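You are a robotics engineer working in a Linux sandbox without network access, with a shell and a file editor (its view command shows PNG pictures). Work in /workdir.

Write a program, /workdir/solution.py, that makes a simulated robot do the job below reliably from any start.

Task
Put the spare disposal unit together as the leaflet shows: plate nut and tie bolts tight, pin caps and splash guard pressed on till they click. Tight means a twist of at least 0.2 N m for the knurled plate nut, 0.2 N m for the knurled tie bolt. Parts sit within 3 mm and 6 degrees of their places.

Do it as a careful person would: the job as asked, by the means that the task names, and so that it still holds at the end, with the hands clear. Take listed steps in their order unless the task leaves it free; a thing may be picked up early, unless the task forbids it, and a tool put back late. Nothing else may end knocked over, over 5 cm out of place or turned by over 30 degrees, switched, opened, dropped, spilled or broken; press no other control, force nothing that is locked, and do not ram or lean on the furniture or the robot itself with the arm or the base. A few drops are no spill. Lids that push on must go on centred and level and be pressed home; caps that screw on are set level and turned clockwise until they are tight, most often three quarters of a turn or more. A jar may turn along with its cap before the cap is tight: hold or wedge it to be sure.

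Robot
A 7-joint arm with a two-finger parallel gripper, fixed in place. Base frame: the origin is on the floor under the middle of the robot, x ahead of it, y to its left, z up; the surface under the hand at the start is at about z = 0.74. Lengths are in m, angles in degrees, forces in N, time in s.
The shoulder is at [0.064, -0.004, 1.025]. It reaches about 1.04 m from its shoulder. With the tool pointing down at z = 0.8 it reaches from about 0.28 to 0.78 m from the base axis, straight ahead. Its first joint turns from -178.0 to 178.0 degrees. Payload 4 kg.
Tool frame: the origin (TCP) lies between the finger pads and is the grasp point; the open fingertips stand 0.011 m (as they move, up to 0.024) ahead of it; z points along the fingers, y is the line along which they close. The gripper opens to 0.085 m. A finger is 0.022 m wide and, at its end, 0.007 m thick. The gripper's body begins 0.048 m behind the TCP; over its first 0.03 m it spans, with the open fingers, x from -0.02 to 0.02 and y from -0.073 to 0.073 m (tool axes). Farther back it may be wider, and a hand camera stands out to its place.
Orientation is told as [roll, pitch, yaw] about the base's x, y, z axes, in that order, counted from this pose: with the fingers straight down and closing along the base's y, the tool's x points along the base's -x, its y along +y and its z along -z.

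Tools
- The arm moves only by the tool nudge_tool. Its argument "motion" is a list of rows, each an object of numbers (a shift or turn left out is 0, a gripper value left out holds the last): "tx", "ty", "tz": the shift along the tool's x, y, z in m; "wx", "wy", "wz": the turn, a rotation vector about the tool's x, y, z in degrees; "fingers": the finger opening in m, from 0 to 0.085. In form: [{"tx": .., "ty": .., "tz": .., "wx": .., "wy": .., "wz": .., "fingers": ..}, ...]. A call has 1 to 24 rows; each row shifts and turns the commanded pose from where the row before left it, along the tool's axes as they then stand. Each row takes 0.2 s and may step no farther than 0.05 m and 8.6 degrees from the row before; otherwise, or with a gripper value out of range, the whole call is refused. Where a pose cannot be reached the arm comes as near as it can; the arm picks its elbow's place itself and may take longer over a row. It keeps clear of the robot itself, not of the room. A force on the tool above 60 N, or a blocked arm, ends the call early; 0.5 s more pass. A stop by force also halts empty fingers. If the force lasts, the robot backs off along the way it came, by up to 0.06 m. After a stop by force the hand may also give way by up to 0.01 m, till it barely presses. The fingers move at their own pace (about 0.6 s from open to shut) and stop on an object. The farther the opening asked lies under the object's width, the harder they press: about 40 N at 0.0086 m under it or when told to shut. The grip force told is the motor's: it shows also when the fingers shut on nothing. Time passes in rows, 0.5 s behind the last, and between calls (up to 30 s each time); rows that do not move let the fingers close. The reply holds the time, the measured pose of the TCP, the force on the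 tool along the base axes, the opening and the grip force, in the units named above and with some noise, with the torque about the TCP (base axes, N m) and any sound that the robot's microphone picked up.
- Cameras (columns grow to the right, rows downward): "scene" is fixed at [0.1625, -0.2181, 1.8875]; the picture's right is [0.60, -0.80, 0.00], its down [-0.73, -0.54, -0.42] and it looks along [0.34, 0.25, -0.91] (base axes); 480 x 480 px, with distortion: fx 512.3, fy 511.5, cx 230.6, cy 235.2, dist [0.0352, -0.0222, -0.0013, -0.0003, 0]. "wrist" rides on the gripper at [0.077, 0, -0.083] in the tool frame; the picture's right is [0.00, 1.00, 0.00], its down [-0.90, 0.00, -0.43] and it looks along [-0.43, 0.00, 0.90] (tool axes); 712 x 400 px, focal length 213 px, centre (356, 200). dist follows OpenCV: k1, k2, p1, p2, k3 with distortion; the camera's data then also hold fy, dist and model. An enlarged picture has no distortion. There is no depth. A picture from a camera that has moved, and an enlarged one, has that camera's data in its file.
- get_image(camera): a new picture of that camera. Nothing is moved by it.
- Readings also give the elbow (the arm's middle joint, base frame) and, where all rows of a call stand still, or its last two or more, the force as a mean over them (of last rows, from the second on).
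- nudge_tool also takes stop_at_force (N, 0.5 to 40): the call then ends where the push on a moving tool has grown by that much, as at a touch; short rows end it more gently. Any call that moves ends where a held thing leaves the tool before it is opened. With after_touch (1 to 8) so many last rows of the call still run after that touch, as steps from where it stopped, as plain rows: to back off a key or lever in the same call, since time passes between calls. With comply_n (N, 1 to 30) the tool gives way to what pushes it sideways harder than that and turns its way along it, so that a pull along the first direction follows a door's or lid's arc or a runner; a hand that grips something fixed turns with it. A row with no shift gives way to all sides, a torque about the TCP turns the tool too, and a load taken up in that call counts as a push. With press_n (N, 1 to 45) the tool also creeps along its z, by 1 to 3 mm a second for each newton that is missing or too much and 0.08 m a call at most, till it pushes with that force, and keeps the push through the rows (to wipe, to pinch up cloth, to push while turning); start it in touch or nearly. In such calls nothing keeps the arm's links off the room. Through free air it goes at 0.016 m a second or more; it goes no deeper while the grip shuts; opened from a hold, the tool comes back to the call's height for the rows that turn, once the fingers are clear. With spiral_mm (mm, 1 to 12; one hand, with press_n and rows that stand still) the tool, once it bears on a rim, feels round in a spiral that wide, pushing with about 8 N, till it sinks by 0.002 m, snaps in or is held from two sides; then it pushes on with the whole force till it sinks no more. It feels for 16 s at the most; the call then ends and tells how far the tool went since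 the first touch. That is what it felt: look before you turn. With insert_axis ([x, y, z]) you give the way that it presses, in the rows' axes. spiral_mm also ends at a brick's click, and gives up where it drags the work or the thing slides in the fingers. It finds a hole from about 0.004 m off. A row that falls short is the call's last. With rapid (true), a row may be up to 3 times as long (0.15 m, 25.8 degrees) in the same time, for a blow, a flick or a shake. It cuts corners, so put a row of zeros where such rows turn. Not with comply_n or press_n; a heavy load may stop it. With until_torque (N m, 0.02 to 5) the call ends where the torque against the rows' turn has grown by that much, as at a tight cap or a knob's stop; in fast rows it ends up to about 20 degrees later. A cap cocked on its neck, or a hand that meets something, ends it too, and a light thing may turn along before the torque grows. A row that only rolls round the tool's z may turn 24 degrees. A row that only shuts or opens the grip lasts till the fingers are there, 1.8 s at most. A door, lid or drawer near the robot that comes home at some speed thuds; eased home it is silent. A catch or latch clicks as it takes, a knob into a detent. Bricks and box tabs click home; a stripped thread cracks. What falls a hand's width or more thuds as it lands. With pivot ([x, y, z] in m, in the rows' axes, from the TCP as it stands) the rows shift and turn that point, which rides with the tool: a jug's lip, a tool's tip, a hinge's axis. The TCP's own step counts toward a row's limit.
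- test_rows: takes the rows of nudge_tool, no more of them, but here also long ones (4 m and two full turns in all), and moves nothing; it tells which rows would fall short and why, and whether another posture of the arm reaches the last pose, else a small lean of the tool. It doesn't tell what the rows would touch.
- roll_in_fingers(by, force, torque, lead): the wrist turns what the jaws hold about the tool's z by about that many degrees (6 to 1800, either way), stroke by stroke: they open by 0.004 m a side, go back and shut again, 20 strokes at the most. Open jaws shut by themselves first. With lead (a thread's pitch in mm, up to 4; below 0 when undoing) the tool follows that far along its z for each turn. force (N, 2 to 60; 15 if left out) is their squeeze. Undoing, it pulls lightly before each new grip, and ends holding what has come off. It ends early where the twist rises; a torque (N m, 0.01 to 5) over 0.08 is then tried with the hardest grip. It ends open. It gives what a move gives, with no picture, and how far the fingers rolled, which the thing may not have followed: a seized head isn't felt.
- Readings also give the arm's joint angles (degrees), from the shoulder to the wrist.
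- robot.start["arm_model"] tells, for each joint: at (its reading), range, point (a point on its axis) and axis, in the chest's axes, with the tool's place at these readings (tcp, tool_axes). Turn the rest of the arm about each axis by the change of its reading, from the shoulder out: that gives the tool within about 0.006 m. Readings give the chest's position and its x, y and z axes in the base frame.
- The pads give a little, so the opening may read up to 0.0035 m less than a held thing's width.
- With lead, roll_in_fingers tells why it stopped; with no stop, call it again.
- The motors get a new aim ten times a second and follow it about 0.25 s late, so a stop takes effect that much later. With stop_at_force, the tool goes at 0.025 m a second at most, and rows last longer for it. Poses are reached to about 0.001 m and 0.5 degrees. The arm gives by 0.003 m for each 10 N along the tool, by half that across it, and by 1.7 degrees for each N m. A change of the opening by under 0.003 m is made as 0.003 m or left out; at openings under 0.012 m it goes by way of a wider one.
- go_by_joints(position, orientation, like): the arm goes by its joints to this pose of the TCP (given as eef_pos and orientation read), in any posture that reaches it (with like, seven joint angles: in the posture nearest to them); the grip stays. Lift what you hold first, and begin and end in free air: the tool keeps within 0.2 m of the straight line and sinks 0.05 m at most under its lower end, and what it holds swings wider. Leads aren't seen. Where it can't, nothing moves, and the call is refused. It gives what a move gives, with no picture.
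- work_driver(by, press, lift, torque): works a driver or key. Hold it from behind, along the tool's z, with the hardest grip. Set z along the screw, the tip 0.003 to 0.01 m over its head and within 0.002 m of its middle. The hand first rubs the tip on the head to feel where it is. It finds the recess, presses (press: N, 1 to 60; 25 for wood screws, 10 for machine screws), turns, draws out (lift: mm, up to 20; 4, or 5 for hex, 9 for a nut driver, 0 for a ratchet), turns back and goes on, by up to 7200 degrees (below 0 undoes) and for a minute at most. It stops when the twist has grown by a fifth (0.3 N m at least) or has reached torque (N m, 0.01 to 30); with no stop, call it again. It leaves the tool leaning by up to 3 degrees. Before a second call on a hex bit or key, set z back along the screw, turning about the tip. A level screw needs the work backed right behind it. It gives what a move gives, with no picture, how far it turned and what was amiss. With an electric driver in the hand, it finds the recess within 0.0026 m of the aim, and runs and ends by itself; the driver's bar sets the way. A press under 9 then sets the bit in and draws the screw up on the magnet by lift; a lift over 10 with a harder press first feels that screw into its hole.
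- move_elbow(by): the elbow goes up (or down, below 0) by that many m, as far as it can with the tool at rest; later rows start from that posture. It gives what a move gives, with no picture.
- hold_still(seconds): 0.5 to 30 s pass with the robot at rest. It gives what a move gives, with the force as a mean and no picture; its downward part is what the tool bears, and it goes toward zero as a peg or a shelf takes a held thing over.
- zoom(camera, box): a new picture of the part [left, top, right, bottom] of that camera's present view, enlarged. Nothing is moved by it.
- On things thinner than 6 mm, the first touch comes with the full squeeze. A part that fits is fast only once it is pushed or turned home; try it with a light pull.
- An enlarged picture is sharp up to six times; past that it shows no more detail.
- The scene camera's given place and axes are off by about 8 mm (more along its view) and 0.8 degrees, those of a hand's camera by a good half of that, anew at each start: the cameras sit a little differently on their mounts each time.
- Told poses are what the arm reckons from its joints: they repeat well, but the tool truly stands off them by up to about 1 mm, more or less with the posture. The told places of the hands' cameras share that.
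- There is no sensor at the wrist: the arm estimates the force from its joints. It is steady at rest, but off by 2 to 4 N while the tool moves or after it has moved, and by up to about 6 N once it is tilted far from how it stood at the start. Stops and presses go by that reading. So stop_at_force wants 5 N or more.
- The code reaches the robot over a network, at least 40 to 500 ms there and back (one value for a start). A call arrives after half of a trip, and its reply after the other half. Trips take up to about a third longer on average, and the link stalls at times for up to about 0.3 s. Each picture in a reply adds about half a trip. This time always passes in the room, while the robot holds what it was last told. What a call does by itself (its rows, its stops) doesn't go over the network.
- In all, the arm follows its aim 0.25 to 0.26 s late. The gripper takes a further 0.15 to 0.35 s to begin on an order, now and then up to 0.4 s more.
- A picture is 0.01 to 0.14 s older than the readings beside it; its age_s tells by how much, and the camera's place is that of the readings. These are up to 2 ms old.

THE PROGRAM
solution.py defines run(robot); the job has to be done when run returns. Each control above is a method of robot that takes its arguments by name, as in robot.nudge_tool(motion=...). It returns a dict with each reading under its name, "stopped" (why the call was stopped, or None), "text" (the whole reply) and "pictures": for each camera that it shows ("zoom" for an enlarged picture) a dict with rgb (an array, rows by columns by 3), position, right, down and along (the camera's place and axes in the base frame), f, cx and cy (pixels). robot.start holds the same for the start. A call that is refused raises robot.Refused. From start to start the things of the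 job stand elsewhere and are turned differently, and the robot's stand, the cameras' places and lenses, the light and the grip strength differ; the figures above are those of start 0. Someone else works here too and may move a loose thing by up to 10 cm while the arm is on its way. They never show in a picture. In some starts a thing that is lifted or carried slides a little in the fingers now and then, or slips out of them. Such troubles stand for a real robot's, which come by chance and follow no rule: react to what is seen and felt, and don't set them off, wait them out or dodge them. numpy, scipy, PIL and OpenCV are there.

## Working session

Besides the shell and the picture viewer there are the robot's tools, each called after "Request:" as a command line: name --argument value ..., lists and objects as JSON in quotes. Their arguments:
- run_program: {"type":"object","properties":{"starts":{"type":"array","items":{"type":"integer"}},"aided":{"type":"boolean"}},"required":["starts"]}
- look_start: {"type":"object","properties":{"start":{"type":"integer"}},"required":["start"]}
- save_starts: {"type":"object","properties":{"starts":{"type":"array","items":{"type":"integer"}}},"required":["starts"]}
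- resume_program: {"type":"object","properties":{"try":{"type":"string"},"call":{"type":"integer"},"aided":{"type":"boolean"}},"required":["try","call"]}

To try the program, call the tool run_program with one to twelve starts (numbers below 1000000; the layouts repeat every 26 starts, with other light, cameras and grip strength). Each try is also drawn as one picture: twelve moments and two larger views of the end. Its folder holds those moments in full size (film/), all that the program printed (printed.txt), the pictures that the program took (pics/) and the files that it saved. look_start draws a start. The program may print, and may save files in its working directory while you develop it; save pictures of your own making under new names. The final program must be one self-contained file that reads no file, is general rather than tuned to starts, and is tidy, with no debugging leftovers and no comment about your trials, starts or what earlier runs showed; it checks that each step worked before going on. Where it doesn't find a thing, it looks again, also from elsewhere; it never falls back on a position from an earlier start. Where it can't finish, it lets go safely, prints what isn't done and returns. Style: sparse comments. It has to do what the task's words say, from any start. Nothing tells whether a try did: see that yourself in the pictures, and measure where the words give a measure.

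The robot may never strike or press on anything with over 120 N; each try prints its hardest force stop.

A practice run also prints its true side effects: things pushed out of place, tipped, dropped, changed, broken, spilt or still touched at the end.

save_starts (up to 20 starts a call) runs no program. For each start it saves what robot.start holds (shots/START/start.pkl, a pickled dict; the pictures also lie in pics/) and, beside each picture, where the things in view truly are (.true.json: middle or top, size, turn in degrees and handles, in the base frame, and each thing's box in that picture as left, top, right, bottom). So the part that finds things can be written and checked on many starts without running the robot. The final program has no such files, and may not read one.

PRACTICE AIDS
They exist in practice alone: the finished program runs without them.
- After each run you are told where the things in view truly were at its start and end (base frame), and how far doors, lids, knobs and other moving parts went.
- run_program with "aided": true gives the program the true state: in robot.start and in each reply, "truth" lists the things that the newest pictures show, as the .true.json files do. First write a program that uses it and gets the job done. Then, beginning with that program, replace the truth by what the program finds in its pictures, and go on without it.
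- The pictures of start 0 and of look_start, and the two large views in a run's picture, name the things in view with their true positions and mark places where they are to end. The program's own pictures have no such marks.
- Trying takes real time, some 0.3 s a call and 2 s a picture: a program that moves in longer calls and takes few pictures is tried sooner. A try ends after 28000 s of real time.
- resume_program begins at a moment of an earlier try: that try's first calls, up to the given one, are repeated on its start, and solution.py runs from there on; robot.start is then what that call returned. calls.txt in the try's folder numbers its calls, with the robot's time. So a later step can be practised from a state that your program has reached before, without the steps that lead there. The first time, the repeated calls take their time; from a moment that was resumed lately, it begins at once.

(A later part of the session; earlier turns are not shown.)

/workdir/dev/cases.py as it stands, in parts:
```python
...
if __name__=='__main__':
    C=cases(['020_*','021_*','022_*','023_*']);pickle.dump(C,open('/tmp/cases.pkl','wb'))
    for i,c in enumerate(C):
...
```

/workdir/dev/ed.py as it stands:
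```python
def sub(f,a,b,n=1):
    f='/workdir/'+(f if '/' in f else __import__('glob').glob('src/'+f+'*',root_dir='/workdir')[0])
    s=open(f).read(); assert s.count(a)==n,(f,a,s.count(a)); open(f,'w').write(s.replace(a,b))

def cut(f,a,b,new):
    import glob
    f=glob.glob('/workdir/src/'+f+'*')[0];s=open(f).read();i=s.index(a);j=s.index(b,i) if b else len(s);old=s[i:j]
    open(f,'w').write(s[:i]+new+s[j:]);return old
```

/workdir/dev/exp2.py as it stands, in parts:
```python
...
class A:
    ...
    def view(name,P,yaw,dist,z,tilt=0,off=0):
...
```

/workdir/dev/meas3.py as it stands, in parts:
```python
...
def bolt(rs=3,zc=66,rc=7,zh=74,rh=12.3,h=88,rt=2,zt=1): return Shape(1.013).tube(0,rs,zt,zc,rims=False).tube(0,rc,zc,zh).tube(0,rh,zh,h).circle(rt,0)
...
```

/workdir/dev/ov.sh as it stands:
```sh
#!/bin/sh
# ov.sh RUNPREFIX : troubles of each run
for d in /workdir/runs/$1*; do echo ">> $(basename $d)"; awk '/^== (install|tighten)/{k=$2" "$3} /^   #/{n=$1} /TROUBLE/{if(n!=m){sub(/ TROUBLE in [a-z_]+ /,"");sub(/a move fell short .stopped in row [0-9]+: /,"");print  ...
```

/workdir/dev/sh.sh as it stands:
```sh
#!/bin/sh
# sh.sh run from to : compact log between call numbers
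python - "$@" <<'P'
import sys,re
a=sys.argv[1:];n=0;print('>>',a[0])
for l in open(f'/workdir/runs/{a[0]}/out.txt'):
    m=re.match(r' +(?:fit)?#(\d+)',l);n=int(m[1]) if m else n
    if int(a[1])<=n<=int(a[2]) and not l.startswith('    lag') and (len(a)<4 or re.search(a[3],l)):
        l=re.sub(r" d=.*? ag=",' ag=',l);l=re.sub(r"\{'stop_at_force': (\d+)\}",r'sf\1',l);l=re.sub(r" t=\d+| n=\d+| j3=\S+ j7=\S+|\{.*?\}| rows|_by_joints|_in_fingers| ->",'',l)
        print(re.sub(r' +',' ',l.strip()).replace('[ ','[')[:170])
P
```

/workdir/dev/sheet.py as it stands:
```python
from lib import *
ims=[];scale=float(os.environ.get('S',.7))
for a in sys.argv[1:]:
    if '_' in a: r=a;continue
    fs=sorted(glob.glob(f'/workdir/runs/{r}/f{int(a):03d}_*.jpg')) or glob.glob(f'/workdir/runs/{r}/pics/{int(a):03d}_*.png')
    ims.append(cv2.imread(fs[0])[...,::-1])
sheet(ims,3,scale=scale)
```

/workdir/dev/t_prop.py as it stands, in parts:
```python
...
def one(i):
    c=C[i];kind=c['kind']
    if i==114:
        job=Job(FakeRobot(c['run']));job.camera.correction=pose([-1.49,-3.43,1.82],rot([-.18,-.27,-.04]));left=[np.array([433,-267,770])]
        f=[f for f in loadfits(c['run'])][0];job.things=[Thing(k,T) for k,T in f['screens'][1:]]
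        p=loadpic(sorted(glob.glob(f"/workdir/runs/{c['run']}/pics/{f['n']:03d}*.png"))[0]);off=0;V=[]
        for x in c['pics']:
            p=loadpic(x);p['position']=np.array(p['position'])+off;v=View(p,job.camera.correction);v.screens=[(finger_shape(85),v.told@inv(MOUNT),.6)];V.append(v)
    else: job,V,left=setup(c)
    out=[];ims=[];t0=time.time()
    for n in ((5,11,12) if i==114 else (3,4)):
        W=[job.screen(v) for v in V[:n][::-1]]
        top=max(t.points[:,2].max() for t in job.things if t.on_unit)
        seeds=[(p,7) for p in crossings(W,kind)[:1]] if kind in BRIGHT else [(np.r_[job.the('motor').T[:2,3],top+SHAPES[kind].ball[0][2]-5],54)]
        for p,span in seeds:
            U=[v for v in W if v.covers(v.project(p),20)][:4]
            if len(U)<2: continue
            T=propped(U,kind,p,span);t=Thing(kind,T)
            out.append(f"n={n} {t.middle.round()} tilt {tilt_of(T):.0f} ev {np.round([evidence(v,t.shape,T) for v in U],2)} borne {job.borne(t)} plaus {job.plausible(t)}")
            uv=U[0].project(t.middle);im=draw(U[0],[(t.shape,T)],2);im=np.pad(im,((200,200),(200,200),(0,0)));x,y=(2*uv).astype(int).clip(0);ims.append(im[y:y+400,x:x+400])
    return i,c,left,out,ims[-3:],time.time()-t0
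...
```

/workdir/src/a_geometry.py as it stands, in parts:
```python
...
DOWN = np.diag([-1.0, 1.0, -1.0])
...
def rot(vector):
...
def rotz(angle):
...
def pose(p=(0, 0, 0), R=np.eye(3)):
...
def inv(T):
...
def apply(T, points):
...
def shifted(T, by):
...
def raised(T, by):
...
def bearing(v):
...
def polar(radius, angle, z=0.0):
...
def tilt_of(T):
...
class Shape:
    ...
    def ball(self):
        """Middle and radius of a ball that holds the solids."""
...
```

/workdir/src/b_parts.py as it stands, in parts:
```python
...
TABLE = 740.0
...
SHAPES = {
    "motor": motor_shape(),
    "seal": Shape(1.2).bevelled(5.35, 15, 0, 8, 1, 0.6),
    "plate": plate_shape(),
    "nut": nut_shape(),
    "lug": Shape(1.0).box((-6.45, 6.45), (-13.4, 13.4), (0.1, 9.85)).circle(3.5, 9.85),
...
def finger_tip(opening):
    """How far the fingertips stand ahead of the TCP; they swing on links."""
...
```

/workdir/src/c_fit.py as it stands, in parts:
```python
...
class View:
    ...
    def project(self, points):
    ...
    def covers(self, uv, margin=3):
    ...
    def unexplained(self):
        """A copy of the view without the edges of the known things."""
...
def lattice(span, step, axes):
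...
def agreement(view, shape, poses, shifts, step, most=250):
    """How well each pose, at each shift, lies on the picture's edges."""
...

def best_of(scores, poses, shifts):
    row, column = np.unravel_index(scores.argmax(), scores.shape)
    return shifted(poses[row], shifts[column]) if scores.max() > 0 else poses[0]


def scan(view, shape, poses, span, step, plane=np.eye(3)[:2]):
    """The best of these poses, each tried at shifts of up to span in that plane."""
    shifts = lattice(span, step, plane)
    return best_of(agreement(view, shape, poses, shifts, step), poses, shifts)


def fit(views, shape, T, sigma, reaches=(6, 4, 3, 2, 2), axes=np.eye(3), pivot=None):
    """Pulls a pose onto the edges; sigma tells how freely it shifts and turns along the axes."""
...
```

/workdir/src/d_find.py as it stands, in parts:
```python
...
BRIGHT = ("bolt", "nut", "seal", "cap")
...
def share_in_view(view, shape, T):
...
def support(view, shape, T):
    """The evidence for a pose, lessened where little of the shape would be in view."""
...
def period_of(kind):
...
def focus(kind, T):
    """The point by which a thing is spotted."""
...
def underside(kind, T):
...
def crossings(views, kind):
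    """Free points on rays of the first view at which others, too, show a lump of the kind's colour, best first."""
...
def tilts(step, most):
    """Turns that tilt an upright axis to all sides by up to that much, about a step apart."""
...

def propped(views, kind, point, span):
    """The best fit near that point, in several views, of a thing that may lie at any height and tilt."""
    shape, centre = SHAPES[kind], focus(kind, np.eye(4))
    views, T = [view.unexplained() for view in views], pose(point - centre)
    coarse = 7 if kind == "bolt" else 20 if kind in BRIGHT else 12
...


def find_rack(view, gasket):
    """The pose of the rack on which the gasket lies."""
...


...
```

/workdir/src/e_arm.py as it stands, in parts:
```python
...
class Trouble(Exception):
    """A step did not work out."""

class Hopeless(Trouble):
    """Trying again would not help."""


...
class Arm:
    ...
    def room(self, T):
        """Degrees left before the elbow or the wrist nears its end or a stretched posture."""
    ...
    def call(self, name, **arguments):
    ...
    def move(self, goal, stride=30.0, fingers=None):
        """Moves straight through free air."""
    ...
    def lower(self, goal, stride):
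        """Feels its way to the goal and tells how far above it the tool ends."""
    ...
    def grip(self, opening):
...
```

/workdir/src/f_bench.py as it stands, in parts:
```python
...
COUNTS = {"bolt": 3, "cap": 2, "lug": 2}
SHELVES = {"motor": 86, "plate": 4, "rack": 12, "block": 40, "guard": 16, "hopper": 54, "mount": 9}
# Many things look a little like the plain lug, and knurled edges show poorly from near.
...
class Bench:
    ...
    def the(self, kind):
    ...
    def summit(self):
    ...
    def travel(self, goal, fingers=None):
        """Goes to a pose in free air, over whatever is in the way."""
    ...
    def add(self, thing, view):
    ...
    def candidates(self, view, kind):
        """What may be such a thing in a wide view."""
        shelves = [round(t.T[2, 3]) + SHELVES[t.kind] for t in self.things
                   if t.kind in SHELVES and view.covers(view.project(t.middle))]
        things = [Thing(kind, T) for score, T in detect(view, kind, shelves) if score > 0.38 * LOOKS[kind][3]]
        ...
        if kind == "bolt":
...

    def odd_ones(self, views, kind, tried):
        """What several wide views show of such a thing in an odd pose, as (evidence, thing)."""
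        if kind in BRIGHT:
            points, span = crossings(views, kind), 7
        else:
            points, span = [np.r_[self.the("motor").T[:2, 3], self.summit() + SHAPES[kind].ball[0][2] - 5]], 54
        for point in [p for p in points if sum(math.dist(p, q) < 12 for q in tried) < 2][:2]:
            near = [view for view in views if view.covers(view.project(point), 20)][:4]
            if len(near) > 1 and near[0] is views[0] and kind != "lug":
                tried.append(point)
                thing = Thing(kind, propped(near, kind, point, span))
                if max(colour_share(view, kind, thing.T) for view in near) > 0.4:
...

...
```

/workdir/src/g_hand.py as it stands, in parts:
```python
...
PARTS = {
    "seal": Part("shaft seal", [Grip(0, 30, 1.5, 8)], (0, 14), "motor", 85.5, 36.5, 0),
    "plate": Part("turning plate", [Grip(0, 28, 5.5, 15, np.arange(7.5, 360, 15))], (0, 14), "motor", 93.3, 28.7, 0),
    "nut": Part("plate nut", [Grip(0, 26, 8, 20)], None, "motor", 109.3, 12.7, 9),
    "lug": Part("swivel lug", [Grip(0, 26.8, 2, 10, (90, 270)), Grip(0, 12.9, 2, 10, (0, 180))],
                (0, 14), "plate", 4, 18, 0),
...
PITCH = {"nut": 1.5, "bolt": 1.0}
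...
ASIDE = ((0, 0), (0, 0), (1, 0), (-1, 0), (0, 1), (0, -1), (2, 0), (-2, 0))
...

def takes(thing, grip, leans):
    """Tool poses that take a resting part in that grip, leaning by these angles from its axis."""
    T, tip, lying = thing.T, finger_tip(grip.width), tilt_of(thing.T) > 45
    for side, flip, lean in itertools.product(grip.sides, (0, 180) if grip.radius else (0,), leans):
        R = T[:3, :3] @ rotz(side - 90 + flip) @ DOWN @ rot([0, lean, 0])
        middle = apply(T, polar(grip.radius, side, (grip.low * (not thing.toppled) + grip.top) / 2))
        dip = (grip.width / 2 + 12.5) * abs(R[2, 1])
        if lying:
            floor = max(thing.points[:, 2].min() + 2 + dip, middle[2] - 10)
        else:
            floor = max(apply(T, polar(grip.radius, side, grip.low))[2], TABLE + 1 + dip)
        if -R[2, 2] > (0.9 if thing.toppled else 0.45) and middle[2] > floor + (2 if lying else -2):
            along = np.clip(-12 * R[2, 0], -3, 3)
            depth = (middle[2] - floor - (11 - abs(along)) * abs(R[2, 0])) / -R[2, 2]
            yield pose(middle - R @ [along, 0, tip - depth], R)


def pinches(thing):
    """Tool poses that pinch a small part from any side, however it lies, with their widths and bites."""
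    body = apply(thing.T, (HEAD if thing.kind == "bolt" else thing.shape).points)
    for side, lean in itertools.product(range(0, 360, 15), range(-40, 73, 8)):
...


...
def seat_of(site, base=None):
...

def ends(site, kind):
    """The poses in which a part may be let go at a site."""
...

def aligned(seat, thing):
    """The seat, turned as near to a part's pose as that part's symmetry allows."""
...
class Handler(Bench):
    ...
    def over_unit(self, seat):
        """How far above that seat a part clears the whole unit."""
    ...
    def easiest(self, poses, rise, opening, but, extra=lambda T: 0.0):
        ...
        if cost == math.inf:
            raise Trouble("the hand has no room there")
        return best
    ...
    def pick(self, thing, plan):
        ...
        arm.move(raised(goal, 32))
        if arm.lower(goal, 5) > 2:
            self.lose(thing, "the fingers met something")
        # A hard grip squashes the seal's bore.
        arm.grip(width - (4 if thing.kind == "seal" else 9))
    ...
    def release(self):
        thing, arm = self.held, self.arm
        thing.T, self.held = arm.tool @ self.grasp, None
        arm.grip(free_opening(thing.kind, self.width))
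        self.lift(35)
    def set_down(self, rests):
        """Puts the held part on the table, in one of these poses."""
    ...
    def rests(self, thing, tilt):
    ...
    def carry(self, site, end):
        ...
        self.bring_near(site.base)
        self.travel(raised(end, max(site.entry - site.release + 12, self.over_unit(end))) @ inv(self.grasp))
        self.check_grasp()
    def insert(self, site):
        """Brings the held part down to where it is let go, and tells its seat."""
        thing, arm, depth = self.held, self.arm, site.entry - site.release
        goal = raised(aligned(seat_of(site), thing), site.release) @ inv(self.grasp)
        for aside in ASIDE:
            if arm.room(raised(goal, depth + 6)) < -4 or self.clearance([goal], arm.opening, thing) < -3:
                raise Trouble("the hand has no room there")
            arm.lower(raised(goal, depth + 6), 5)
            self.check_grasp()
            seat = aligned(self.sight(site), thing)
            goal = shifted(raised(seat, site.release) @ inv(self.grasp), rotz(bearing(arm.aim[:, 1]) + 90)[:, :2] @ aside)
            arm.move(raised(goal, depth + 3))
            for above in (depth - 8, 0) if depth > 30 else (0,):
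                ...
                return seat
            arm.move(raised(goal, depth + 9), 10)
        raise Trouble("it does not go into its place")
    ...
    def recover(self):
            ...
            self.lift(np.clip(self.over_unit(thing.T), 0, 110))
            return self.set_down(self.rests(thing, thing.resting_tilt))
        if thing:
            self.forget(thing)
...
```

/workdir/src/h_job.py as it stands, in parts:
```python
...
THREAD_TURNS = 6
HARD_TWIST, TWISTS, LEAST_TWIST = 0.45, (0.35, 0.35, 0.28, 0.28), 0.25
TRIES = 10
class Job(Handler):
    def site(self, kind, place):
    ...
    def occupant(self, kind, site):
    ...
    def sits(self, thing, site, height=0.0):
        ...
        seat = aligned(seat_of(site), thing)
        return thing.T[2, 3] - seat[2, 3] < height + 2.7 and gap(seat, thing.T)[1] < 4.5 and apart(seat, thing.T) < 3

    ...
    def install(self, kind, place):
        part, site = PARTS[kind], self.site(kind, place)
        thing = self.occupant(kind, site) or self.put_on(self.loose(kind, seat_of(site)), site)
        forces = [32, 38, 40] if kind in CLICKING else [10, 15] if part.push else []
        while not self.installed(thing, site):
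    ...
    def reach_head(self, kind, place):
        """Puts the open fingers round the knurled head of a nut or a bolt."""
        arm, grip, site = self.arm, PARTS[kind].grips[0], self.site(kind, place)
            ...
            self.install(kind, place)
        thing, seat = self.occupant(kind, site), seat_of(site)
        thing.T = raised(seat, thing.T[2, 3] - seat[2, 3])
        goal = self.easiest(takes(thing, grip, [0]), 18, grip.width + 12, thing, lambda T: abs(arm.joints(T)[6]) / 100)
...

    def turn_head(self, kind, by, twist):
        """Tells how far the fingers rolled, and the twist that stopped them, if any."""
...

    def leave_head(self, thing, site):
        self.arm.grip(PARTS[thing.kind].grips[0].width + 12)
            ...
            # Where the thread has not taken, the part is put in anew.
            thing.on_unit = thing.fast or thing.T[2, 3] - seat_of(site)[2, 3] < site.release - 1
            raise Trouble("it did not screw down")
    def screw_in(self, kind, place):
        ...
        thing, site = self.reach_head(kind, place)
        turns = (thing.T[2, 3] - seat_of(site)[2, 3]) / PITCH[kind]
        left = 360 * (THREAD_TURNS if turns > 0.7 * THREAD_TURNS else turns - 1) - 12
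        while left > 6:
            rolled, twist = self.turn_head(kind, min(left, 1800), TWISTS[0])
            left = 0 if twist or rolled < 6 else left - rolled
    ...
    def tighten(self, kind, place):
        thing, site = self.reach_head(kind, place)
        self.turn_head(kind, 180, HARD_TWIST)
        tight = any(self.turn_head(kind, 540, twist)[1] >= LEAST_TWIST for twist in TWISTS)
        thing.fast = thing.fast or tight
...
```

View /tmp/a.png

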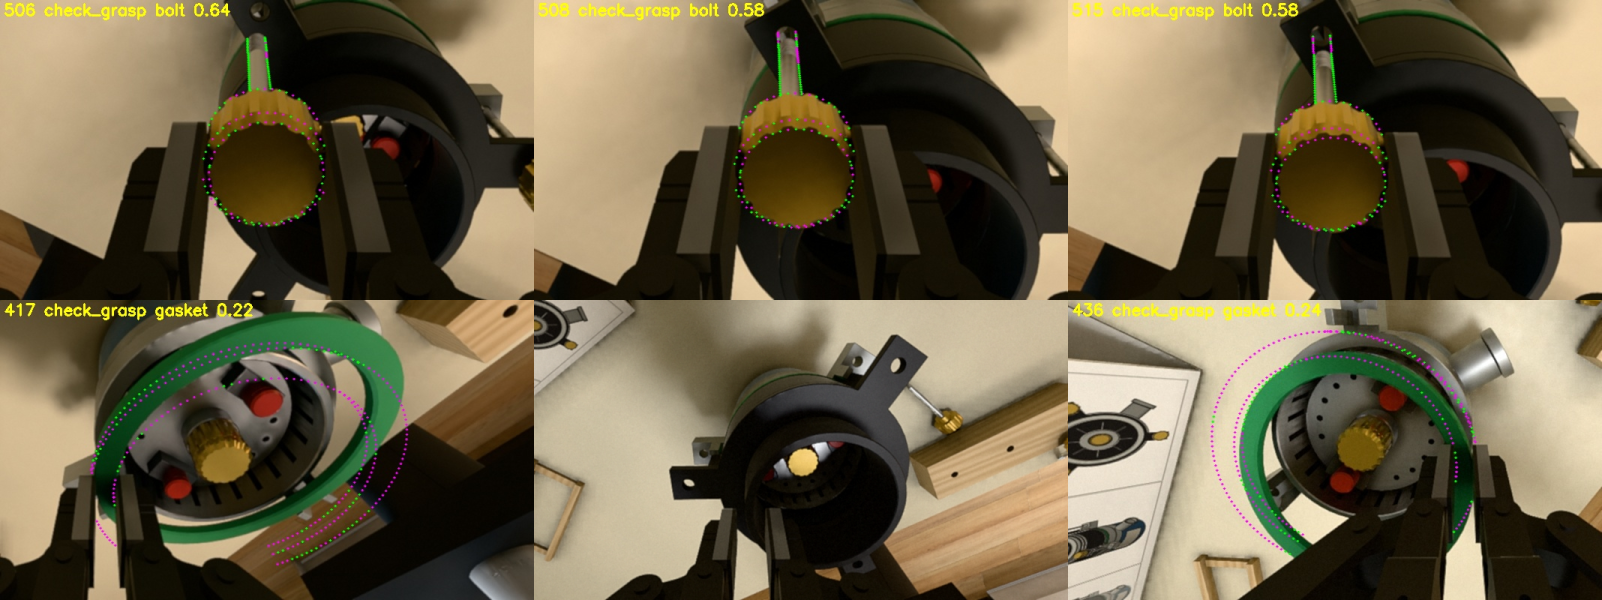

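```bash
cd /workdir/dev; for r in 021_start16 021_start28 021_start64 023_start92; do sh ov.sh $r | grep "not go"; done; for s in 54 57; do n=$(awk '/^   #/{n=substr($1,2)} /^DROP mount/{print n}' ../runs/032_start$s/out.txt); sh sh.sh 032_start$s $n $((n+45)) 'plan|== (sea|pre|reg)|TROUBLE in (inst|rec)|mount \[|f=4' | cut -c1-130 | head -22; done; sh sh.sh 032_start66 60 130 'plan|== (sea|pre|reg|set)|TROUBLE in (inst|rec)|DROP|(confirm|grasp) plate' | cut -c1-130 | head -14;  n=$(awk '/^   #/{n=substr($1,2)} /^DROP guard/{print n}' ../runs/032_start70/out.txt); sh sh.sh 032_start70 $n $((n+65)) 'plan|== (sea|pre|reg|set|dra)|TROUBLE in (inst|rec)|confirm guard|left' | cut -c1-130 | head -22
```

```text
#309 install hopper : it does not go into its place
#368 install hopper : it does not go into its place
#412 install bolt : it does not go into its place
#343 install nut : it does not go into its place
>> 032_start54
#562 1 f=4.4 [661.4 190.2 993.3] F[0.6, 0.8, 0.7] w=4.7/0
TROUBLE in install dropped
fit#565 inspect mount [674.7 151.38 925.54] tilt 0.1 yaw 45.6 ag=0.20 err=[-0.3 5.4 -3. ]
fit#565 inspect mount [674.69 151.42 924.59] tilt 8.0 yaw 45.6 ag=0.26 err=[-0.8 5.8 -4. ]
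TROUBLE in recover it is not seen in its place
== search mount (call 567, real 2934)
fit#572 confirm mount [843.74 284.46 825.99] tilt 0.0 yaw -0.0 ag=0.21 err=[168.7 138.5 -102.5]
fit#573 confirm mount [843.29 284.32 826.03] tilt 0.0 yaw -0.0 ag=0.22 err=[168.3 138.3 -102.5]
fit#574 confirm mount [844.25 286.31 825.95] tilt 0.0 yaw -0.0 ag=0.21 err=[169.3 140.3 -102.5]
fit#578 confirm mount [674.84 147.71 930.15] tilt 26.5 yaw -0.1 ag=0.79 err=[-0.4 -0.3 1.2]
plan mount [674.84 147.71 930.15] tilt 26.5 yaw -0.1 pick lean 26 q=[1. 52. 0. 44. -27. 81. -72.] place lean 0 q=[18. 54. 0. 36. -
fit#582 confirm mount [674.72 147.18 928.89] tilt 26.5 yaw -0.1 ag=0.80 err=[-0.5 -0.8 -0.1]
#585 1 f=4.4 [719.3 147. 967.1] F[0.1, 4.8, 3.1] w=4.7/0
TROUBLE in install the fingers did not close on it
== search mount (call 587, real 2972)
fit#592 confirm mount [843.64 284.22 825.99] tilt 0.0 yaw -0.0 ag=0.24 err=[168.6 138.2 -102.5]
fit#593 confirm mount [674.85 148.38 929. ] tilt 24.7 yaw 0.2 ag=0.80 err=[-0.4 0.5 0.1]
plan mount [674.85 148.38 929. ] tilt 24.7 yaw 0.2 pick lean 25 q=[3. 39. 0. 71. -26. 68. -113.] place lean 0 q=[16. 42. 0. 59. -0
fit#598 confirm mount [675.03 148.55 929.1 ] tilt 24.7 yaw 0.2 ag=0.82 err=[-0.2 0.7 0.2]
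#601 1 f=4.4 [631.7 159.8 966.8] F[0.0, 3.2, 3.8] w=4.3/0
TROUBLE in install the fingers did not close on it
>> 032_start57
#640 1 f=4.4 [488.5 -404.4 990.9] F[-0.7, 0.0, -1.3] w=5.2/0
TROUBLE in install dropped
fit#643 inspect mount [511.15 -370.36 931.25] tilt 0.3 yaw 44.6 ag=0.31 err=[-11.8 -0.4 0.8]
fit#643 inspect mount [511.14 -370.53 928.35] tilt 8.1 yaw 44.6 ag=0.30 err=[-12.3 -1. -2.2]
TROUBLE in recover it is not seen in its place
== search mount (call 645, real 3089)
fit#650 confirm mount [718.38 -438.08 825.99] tilt 0.0 yaw -0.0 ag=0.27 err=[195.4 -68.1 -104.5]
fit#651 confirm mount [712.89 -437.37 836.99] tilt 0.0 yaw -0.0 ag=0.28 err=[189.9 -67.4 -93.5]
fit#652 confirm mount [704.67 -419.11 836.93] tilt 0.0 yaw -0.0 ag=0.23 err=[181.7 -49.1 -93.6]
fit#655 propped mount [520.68 -370.74 923.25] tilt 15.8 yaw -1.8 ag=0.38 err=[-1.1 -0.5 -7.4]
fit#660 confirm mount [273.89 -165.15 740.13] tilt 0.0 yaw -0.0 ag=0.25 err=[-249.1 204.8 -190.4]
fit#661 confirm mount [285.95 -167.63 740.01] tilt 0.0 yaw 0.0 ag=0.23 err=[-237.1 202.4 -190.5]
fit#662 confirm mount [288.93 -176.58 740.02] tilt 0.0 yaw -0.0 ag=0.20 err=[-234.1 193.4 -190.5]
fit#662 propped mount [519.74 -370.63 921.14] tilt 16.6 yaw -0.8 ag=0.41 err=[-2. -0.5 -9.5]
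fit#669 confirm mount [723.77 -434.24 826.02] tilt 0.0 yaw -0.0 ag=0.24 err=[200.8 -64.2 -104.5]
fit#673 confirm mount [338.61 -139.02 739.99] tilt 0.0 yaw 0.0 ag=0.24 err=[-184.4 231. -190.5]
fit#674 confirm mount [329.31 -133.86 740.07] tilt 0.0 yaw -0.0 ag=0.25 err=[-193.7 236.1 -190.4]
fit#675 confirm mount [329.05 -133.28 739.99] tilt 0.0 yaw -0.0 ag=0.26 err=[-194. 236.7 -190.5]
fit#679 confirm mount [237.86 -174.94 739.98] tilt 0.0 yaw -0.0 ag=0.29 err=[-285.1 195.1 -190.5]
>> 032_start66
fit#60 confirm plate [199.9 454.66 739.66] tilt 0.0 yaw 73.9 ag=0.92 err=[-0.1 -0.3 -0.2]
DROP plate o
TROUBLE in install dropped
TROUBLE in recover it is not seen in its place
== search plate (call 74, real 525)
fit#79 confirm plate [524.85 527.73 756.93] tilt 22.9 yaw -57.2 ag=0.41 err=[3.5 5.7 16.2]
fit#83 confirm plate [524.87 527.77 757.84] tilt 23.3 yaw -15.3 ag=0.42 err=[3.6 5.8 17.1]
fit#87 confirm plate [435.96 639.93 826.03] tilt 0.0 yaw -63.7 ag=0.33 err=[-87. 113.9 86.2]
fit#88 confirm plate [437.58 637.5 826.01] tilt 0.0 yaw -53.2 ag=0.31 err=[-85.4 111.5 86.2]
fit#89 confirm plate [282.7 621.92 752.01] tilt 0.0 yaw 9.4 ag=0.21 err=[-240.3 95.9 12.2]
fit#99 confirm plate [524.77 527.59 755.79] tilt 21.8 yaw 17.3 ag=0.37 err=[3.3 5.4 15.1]
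fit#103 confirm plate [289.37 617.11 768.34] tilt 21.7 yaw -72.8 ag=0.34 err=[-236.4 88.1 27.7]
fit#104 confirm plate [292.58 628.51 751.97] tilt 0.0 yaw -44.7 ag=0.20 err=[-230.4 102.5 12.1]
>> 032_start70
TROUBLE in install dropped
TROUBLE in recover it is not seen in its place
== search guard (call 715, real 3336)
fit#720 confirm guard [366.93 413.2 778.58] tilt 152.1 yaw -179.5 ag=0.53 err=[-1.1 0.5 0.4]
fit#721 confirm guard [366.12 411.63 776.14] tilt 155.8 yaw 161.8 ag=0.49 err=[-1.4 -0.7 -2.3]
fit#722 confirm guard [365.2 411.84 794.99] tilt 180.0 yaw 155.8 ag=0.34 err=[-1.8 2.8 15.8]
fit#726 confirm guard [368.57 412.92 777.85] tilt 148.8 yaw 150.9 ag=0.89 err=[-1.2 0.7 -0.1]
== regrasp guard (call 726, real 3370)
plan guard [368.57 412.92 777.85] tilt 148.8 yaw 150.9 pick lean 21 q=[49. 59. 0. 64. 0. 79. -2.] place lean 75 q=[9. 86. 0. 40. -
fit#730 confirm guard [369.11 412.51 778.02] tilt 148.8 yaw 151.2 ag=0.85 err=[-0.6 0.3 0.1]
== set_down (call 734, real 3389)
== regrasp guard (call 741, real 3403)
plan guard [549. 373. 756.] tilt 180.0 yaw -150.0 pick lean 20 q=[47. 52. 0. 83. 27. 34. 112.] place lean 45 q=[10. 63. 0. 65. -56
fit#747 confirm guard [551.17 383.91 739.97] tilt 0.0 yaw 36.1 ag=0.12 err=[19.2 -21.1 0.1]
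TROUBLE in install it is not where it was
== search guard (call 749, real 3413)
fit#755 confirm guard [531.58 406.05 755.7 ] tilt 180.0 yaw -153.3 ag=0.99 err=[-0.4 1. -0.5]
== regrasp guard (call 755, real 3420)
plan guard [531.58 406.05 755.7 ] tilt 180.0 yaw -153.3 pick lean 20 q=[51. 54. 0. 78. 26. 39. 107.] place lean 45 q=[27. 69. 0. 5
fit#759 confirm guard [531.6 406.21 755.77] tilt 180.0 yaw -153.3 ag=0.86 err=[-0.4 1.2 -0.4]
== set_down (call 763, real 3430)
```

```bash
cd /workdir/dev; S=0.7 PYTHONPATH=.:$PYTHONPATH python sheet.py 032_start54 565 582 598 032_start57 643 655 032_start66 79; sh sh.sh 032_start54 583 585 | cut -c1-130
```

```text
>> 032_start54
#583 2 [719.4 147.1 999.1] F[-0.6, 4.3, 3.0] w=23.8/0
#584 7 sf8 [719.3 147.5 966.4] F[0.6, 4.6, 2.8] w=23.0/0
#585 1 f=4.4 [719.3 147. 967.1] F[0.1, 4.8, 3.1] w=4.7/0
TROUBLE in install the fingers did not close on it
== recover (call 585, real 2970)
```

View /tmp/a.png

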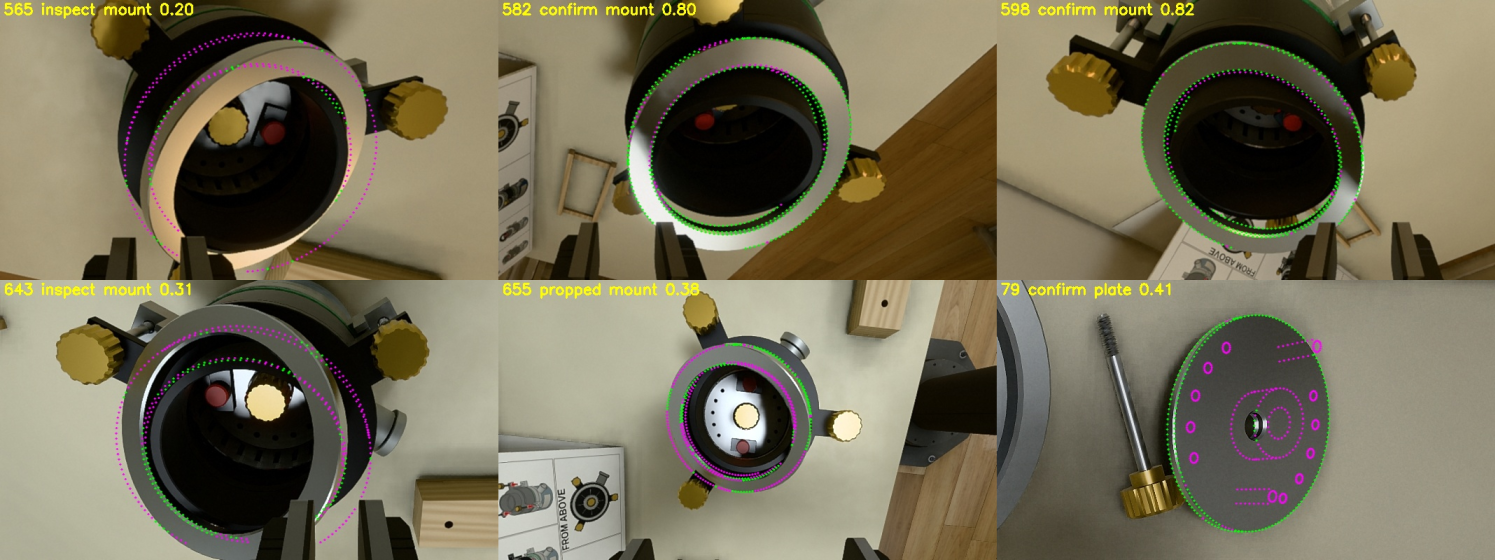

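```bash
cd /workdir/dev; cat > /tmp/e.py <<'EOF'
from ed import sub,cut
cut('g_','def takes(','def pinches(','''def takes(thing, grip, leans):
    """Tool poses that take a resting part in that grip, leaning by these angles from its axis."""
    T, tip, lying = thing.T, finger_tip(grip.width), tilt_of(thing.T) > 45
    for side, flip, lean in itertools.product(grip.sides, (0, 180) if grip.radius else (0,), leans):
        R = T[:3, :3] @ rotz(side - 90 + flip) @ DOWN @ rot([0, lean, 0])
        middle = apply(T, polar(grip.radius, side, (grip.low * (not thing.toppled) + grip.top) / 2))
        dip = (grip.width / 2 + 12.5) * abs(R[2, 1])
        # The planes that the fingertips stay above: their normals in the tool's axes, and how far down they lie.
        if lying:
            floors = [(R[2], min(middle[2] - thing.points[:, 2].min() - 2 - dip, 10))]
        else:
            floors = [(T[:3, 2] @ R, (grip.top - grip.low) / 2), (R[2], middle[2] - TABLE - 1 - dip)]
        if (max(up[2] for up, _ in floors) < (-0.9 if thing.toppled else -0.45)
                and min(down for _, down in floors) > (2 if lying else -2)):
            along = np.clip(-12 * floors[0][0][0], -3, 3)
            depth = min((down - 11 * abs(up[0]) - along * up[0]) / -up[2] for up, down in floors)
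            yield pose(middle - R @ [along, 0, tip - depth], R)


''')
sub('g_','''        goal = raised(aligned(seat_of(site), thing), site.release) @ inv(self.grasp)
        for aside in ASIDE:''','''        goal = raised(aligned(seat_of(site), thing), site.release) @ inv(self.grasp)
        # From low down, a bolt's tip cannot be told from the hole behind it.
        hover = depth + (20 if thing.kind == "bolt" and depth > 20 else 6)
        for aside in ASIDE:''')
sub('g_','arm.room(raised(goal, depth + 6))','arm.room(raised(goal, hover))');sub('g_','arm.lower(raised(goal, depth + 6), 5)','arm.lower(raised(goal, hover), 5)')
sub('g_','arm.move(raised(goal, depth + 9), 10)','arm.move(raised(goal, hover + 3), 10)')
sub('g_','''            goal = shifted(raised(seat, site.release) @ inv(self.grasp), rotz(bearing(arm.aim[:, 1]) + 90)[:, :2] @ aside)
            arm.move(raised(goal, depth + 3))''','''            offset = rotz(bearing(arm.aim[:, 1]) + 90)[:, :2] @ aside
            goal = shifted(raised(seat, site.release) @ inv(self.grasp), offset)
            arm.move(raised(goal, depth + 3), 10)''')
sub('g_','max(site.entry - site.release + 12, self.over_unit(end))','max(site.entry - site.release + 12 + 10 * (self.held.kind == "bolt"), self.over_unit(end))')
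sub('g_','''        self.travel(raised(end, max(site.entry - site.release + 12 + 10 * (self.held.kind == "bolt"), self.over_unit(end))) @ inv(self.grasp))''','''        self.travel(raised(end, max(hover_height(site) + 6, self.over_unit(end))) @ inv(self.grasp))''')
sub('g_','''        # From low down, a bolt's tip cannot be told from the hole behind it.
        hover = depth + (20 if thing.kind == "bolt" and depth > 20 else 6)
''','')
sub('g_','thing, arm, depth = self.held, self.arm, site.entry - site.release\n','thing, arm = self.held, self.arm\n        depth, hover = site.entry - site.release, hover_height(site, thing.kind)\n')
sub('g_','hover_height(site) + 6','hover_height(site, self.held.kind) + 6')
sub('g_','''        self.travel(raised(end, max(hover_height(site, self.held.kind) + 6, self.over_unit(end))) @ inv(self.grasp))''','''        height = max(hover_height(site, self.held.kind) + 6, self.over_unit(end))
        self.travel(raised(end, height) @ inv(self.grasp))''')
sub('g_','def aligned(','''def hover_height(site, kind):
    """How high over its end a part is aimed; lower down, a bolt's tip cannot be told from the hole behind it."""
    depth = site.entry - site.release
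    return depth + (20 if kind == "bolt" and depth > 20 else 6)


def aligned(''')
sub('g_','''            return self.set_down(self.rests(thing, thing.resting_tilt))
''','''            with contextlib.suppress(NoRoom):
                return self.set_down(self.rests(thing, thing.resting_tilt))
            return self.set_down([T for lean in (-45, -25, 25) for T in self.rests(thing, thing.resting_tilt + lean)])
''')
sub('e_','class Hopeless(','''class NoRoom(Trouble):
    def __init__(self):
        super().__init__("the hand has no room there")


class Hopeless(''')
sub('g_','raise Trouble("the hand has no room there")','raise NoRoom',2)
# screwing
sub('h_','''        arm.lower(goal, 5)
        return thing, site
''','''        self.grasp = inv(goal) @ thing.T
        return thing, site
''')
sub('h_','"""Puts the open fingers round the knurled head of a nut or a bolt."""','"""Brings the open fingers over the knurled head of a nut or a bolt."""')
cut('h_','    def turn_head(','    def leave_head(','''    def turn_head(self, thing, site, by, twist):
        """Tells how far the fingers rolled, and the twist that stopped them, if any."""
        arm, pitch, width = self.arm, PITCH[thing.kind], PARTS[thing.kind].grips[0].width
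        if arm.opening < width + 6:
            arm.grip(width + 10)
        arm.lower(thing.T @ inv(self.grasp), 5)
        reply = arm.call("roll_in_fingers", by=by, torque=twist, lead=pitch)
        arm.aim, rolled, stopped = arm.tool, reply.get("fingers rolled", 0.0), reply["stopped"] or ""
        thing.T = raised(thing.T, -np.clip(height_over(thing, site), 0, pitch * rolled / 360))
        if "torque asked for" not in stopped:
            twist = max(map(float, re.findall(r"([\\d.]+) N m", stopped)), default=0.0)
        return rolled, twist

''')
sub('h_','self.turn_head(kind, min(left, 1800), TWISTS[0])','self.turn_head(thing, site, min(left, 1800), HARD_TWIST)')
sub('h_','self.turn_head(kind, 180','self.turn_head(thing, site, 180');sub('h_','self.turn_head(kind, 540','self.turn_head(thing, site, 540')
sub('h_','(0.35, 0.35, 0.28, 0.28)','(0.32, 0.32, 0.26, 0.26)')
sub('h_','thing.T[2, 3] - seat_of(site)[2, 3] < site','height_over(thing, site) < site')
sub('h_','(thing.T[2, 3] - seat_of(site)[2, 3]) / PITCH','height_over(thing, site) / PITCH')
sub('h_','''        thing, seat = self.occupant(kind, site), seat_of(site)
        thing.T = raised(seat, thing.T[2, 3] - seat[2, 3])''','''        thing = self.occupant(kind, site)
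        thing.T = raised(seat_of(site), height_over(thing, site))''')
sub('h_','return thing.T[2, 3] - seat[2, 3] < height','return height_over(thing, site) < height')
sub('g_','def ends(','''def height_over(thing, site):
    return thing.T[2, 3] - seat_of(site)[2, 3]


def ends(''')
# finding
sub('f_','SHELVES = {"motor": 86, "plate": 4, "rack": 12, "block": 40, "guard": 16, "hopper": 54, "mount": 9}','SHELVES = {"motor": [86, 105], "plate": [4], "rack": [12], "block": [40], "guard": [16], "hopper": [54, 86],\n           "mount": [9]}')
sub('f_','''        shelves = [round(t.T[2, 3]) + SHELVES[t.kind] for t in self.things
                   if t.kind in SHELVES and view.covers(view.project(t.middle))]''','''        shelves = [round(t.T[2, 3]) + height for t in self.things for height in SHELVES.get(t.kind, ())
                   if view.covers(view.project(t.middle))]''')
cut('d_','def propped(','def find_rack(','''def turned_best(views, kind, T, turns, span, step):
    """T in each of these turns, shifted to where it agrees best with all views; the best first."""
    shape, centre, shifts = SHAPES[kind], focus(kind, np.eye(4)), lattice(span, step, np.eye(3))
    poses = [T @ pose(centre - R @ centre, R) for R in turns]
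    poses = [P for P in poses if underside(kind, P) > TABLE - span - 2] or [T]
    scores = sum(agreement(view, shape, poses, shifts, step, 120)
                 * np.sqrt([[share_in_view(view, shape, P)] for P in poses]) for view in views)
    scores *= np.add.outer([underside(kind, P) for P in poses], shifts[:, 2]) > TABLE - 2 - step
    return [shifted(poses[i], shifts[scores[i].argmax()]) for i in np.argsort(-scores.max(1))]


def propped(views, kind, point):
    """The best fit near that point, in several views, of a thing that may lie at any height and tilt."""
    shape, views, fits = SHAPES[kind], [view.unexplained() for view in views], []
    angle, most, span, step = (7 if kind == "bolt" else 20, 180, 7, 3.5) if kind in BRIGHT else (12, 48, 54, 6)
    spins = [rotz(turn) for turn in range(0, period_of(kind) + 1, 3)]
    for T in turned_best(views, kind, pose(point - focus(kind, np.eye(4))), tilts(angle, most), span, step)[:4]:
        for finer in ((tilts(angle / 3, angle), 6, 2), (spins, 2, 2), (tilts(angle / 9, angle / 3), 2, 1)):
            T = turned_best(views, kind, T, *finer)[0]
        fits.append(fit(views, shape, T, [2, 2, 2, 3, 3, 3], (3, 2, 2), pivot=focus(kind, T)))
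    return max(fits, key=lambda T: sum(support(view, shape, T) for view in views))


''')
sub('f_','''        if kind in BRIGHT:
            points, span = crossings(views, kind), 7
        else:
            points, span = [np.r_[self.the("motor").T[:2, 3], self.summit() + SHAPES[kind].ball[0][2] - 5]], 54
''','''        on_top = np.r_[self.the("motor").T[:2, 3], self.summit() + SHAPES[kind].ball[0][2] - 5]
        points = crossings(views, kind) if kind in BRIGHT else [] if kind == "lug" else [on_top]
''')
sub('f_',' and near[0] is views[0] and kind != "lug":',' and near[0] is views[0]:');sub('f_','propped(near, kind, point, span)','propped(near, kind, point)')
cut('c_','def best_of(','def scan(','')
sub('c_','''    return best_of(agreement(view, shape, poses, shifts, step), poses, shifts)''','''    scores = agreement(view, shape, poses, shifts, step)
    row, column = np.unravel_index(scores.argmax(), scores.shape)
    return shifted(poses[row], shifts[column]) if scores.max() > 0 else poses[0]''')
EOF
PYTHONPATH=. python /tmp/e.py; sed -i "s/\['020_\*','021_\*','022_\*','023_\*'\]/['020_*','021_*','022_*','023_*','032_*']/" cases.py; export PYTHONPATH=.:$PYTHONPATH; python cases.py | grep 032_; sed -i 's/propped(U,kind,p,span)/propped(U,kind,p)/' t_prop.py
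```

```text
131 032_start22 mount 614 17 True [(571, -3, 933, 26)]
132 032_start22 mount 749 19 True [(571, -2, 934, 24)]
133 032_start25 bolt 78 9 True [(563, -149, 748, 82), (515, -352, 752, 89), (433, -267, 770, 50)]
136 032_start51 bolt 77 7 True [(563, -149, 748, 82), (515, -352, 752, 89), (433, -267, 770, 50)]
151 032_start54 mount 715 4 True [(675, 146, 933, 25)]
152 032_start54 mount 752 13 True [(675, 146, 933, 25)]
157 032_start57 mount 645 13 False [(523, -370, 935, 27)]
168 032_start66 plate 74 17 True [(523, 526, 751, 157)]
169 032_start66 plate 180 20 False [(523, 526, 751, 157)]
```

```bash
cd /workdir; cp -r src keep/src_033; wc -l src/*.py; cat dev/build.sh; ls dev
```

```text
  187 src/a_geometry.py
  174 src/b_parts.py
  222 src/c_fit.py
  293 src/d_find.py
  187 src/e_arm.py
  326 src/f_bench.py
  407 src/g_hand.py
  185 src/h_job.py
 1981 total
#!/bin/sh
# build.sh            -> final program;  build.sh dev ['RESUME=..;LAST=..'] -> with logging
cd /workdir; cat src/*.py > solution.py
if [ "$1" = dev ]; then cat dev/x_log.py >> solution.py; echo "$2" >> solution.py; fi
python -c "compile(open('/workdir/solution.py').read(),'s','exec')"
X0.npy
ba0.py
bolts.pkl
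build.sh
cal8.pkl
cases.py
drops.py
ed.py
exp1.py
exp2.py
lib.py
meas.py
meas2.py
meas3.py
ov.sh
sh.sh
sheet.py
t1.py
t2.py
t_drop.py
t_find.py
t_insp.py
t_leaf.py
t_plan.py
t_prop.py
t_reach.py
t_right.py
t_roll.py
t_stock.py
t_surv.py
t_turn.py
tr.sh
x_cal.py
x_drop.py
x_hand.py
x_log.py
x_over.py
x_over2.py
x_survey.py
x_tight.py
x_tight2.py
x_tight3.py
x_tight4.py
x_tight5.py
x_tight6.py
x_tight7.py
x_tight8.py
```

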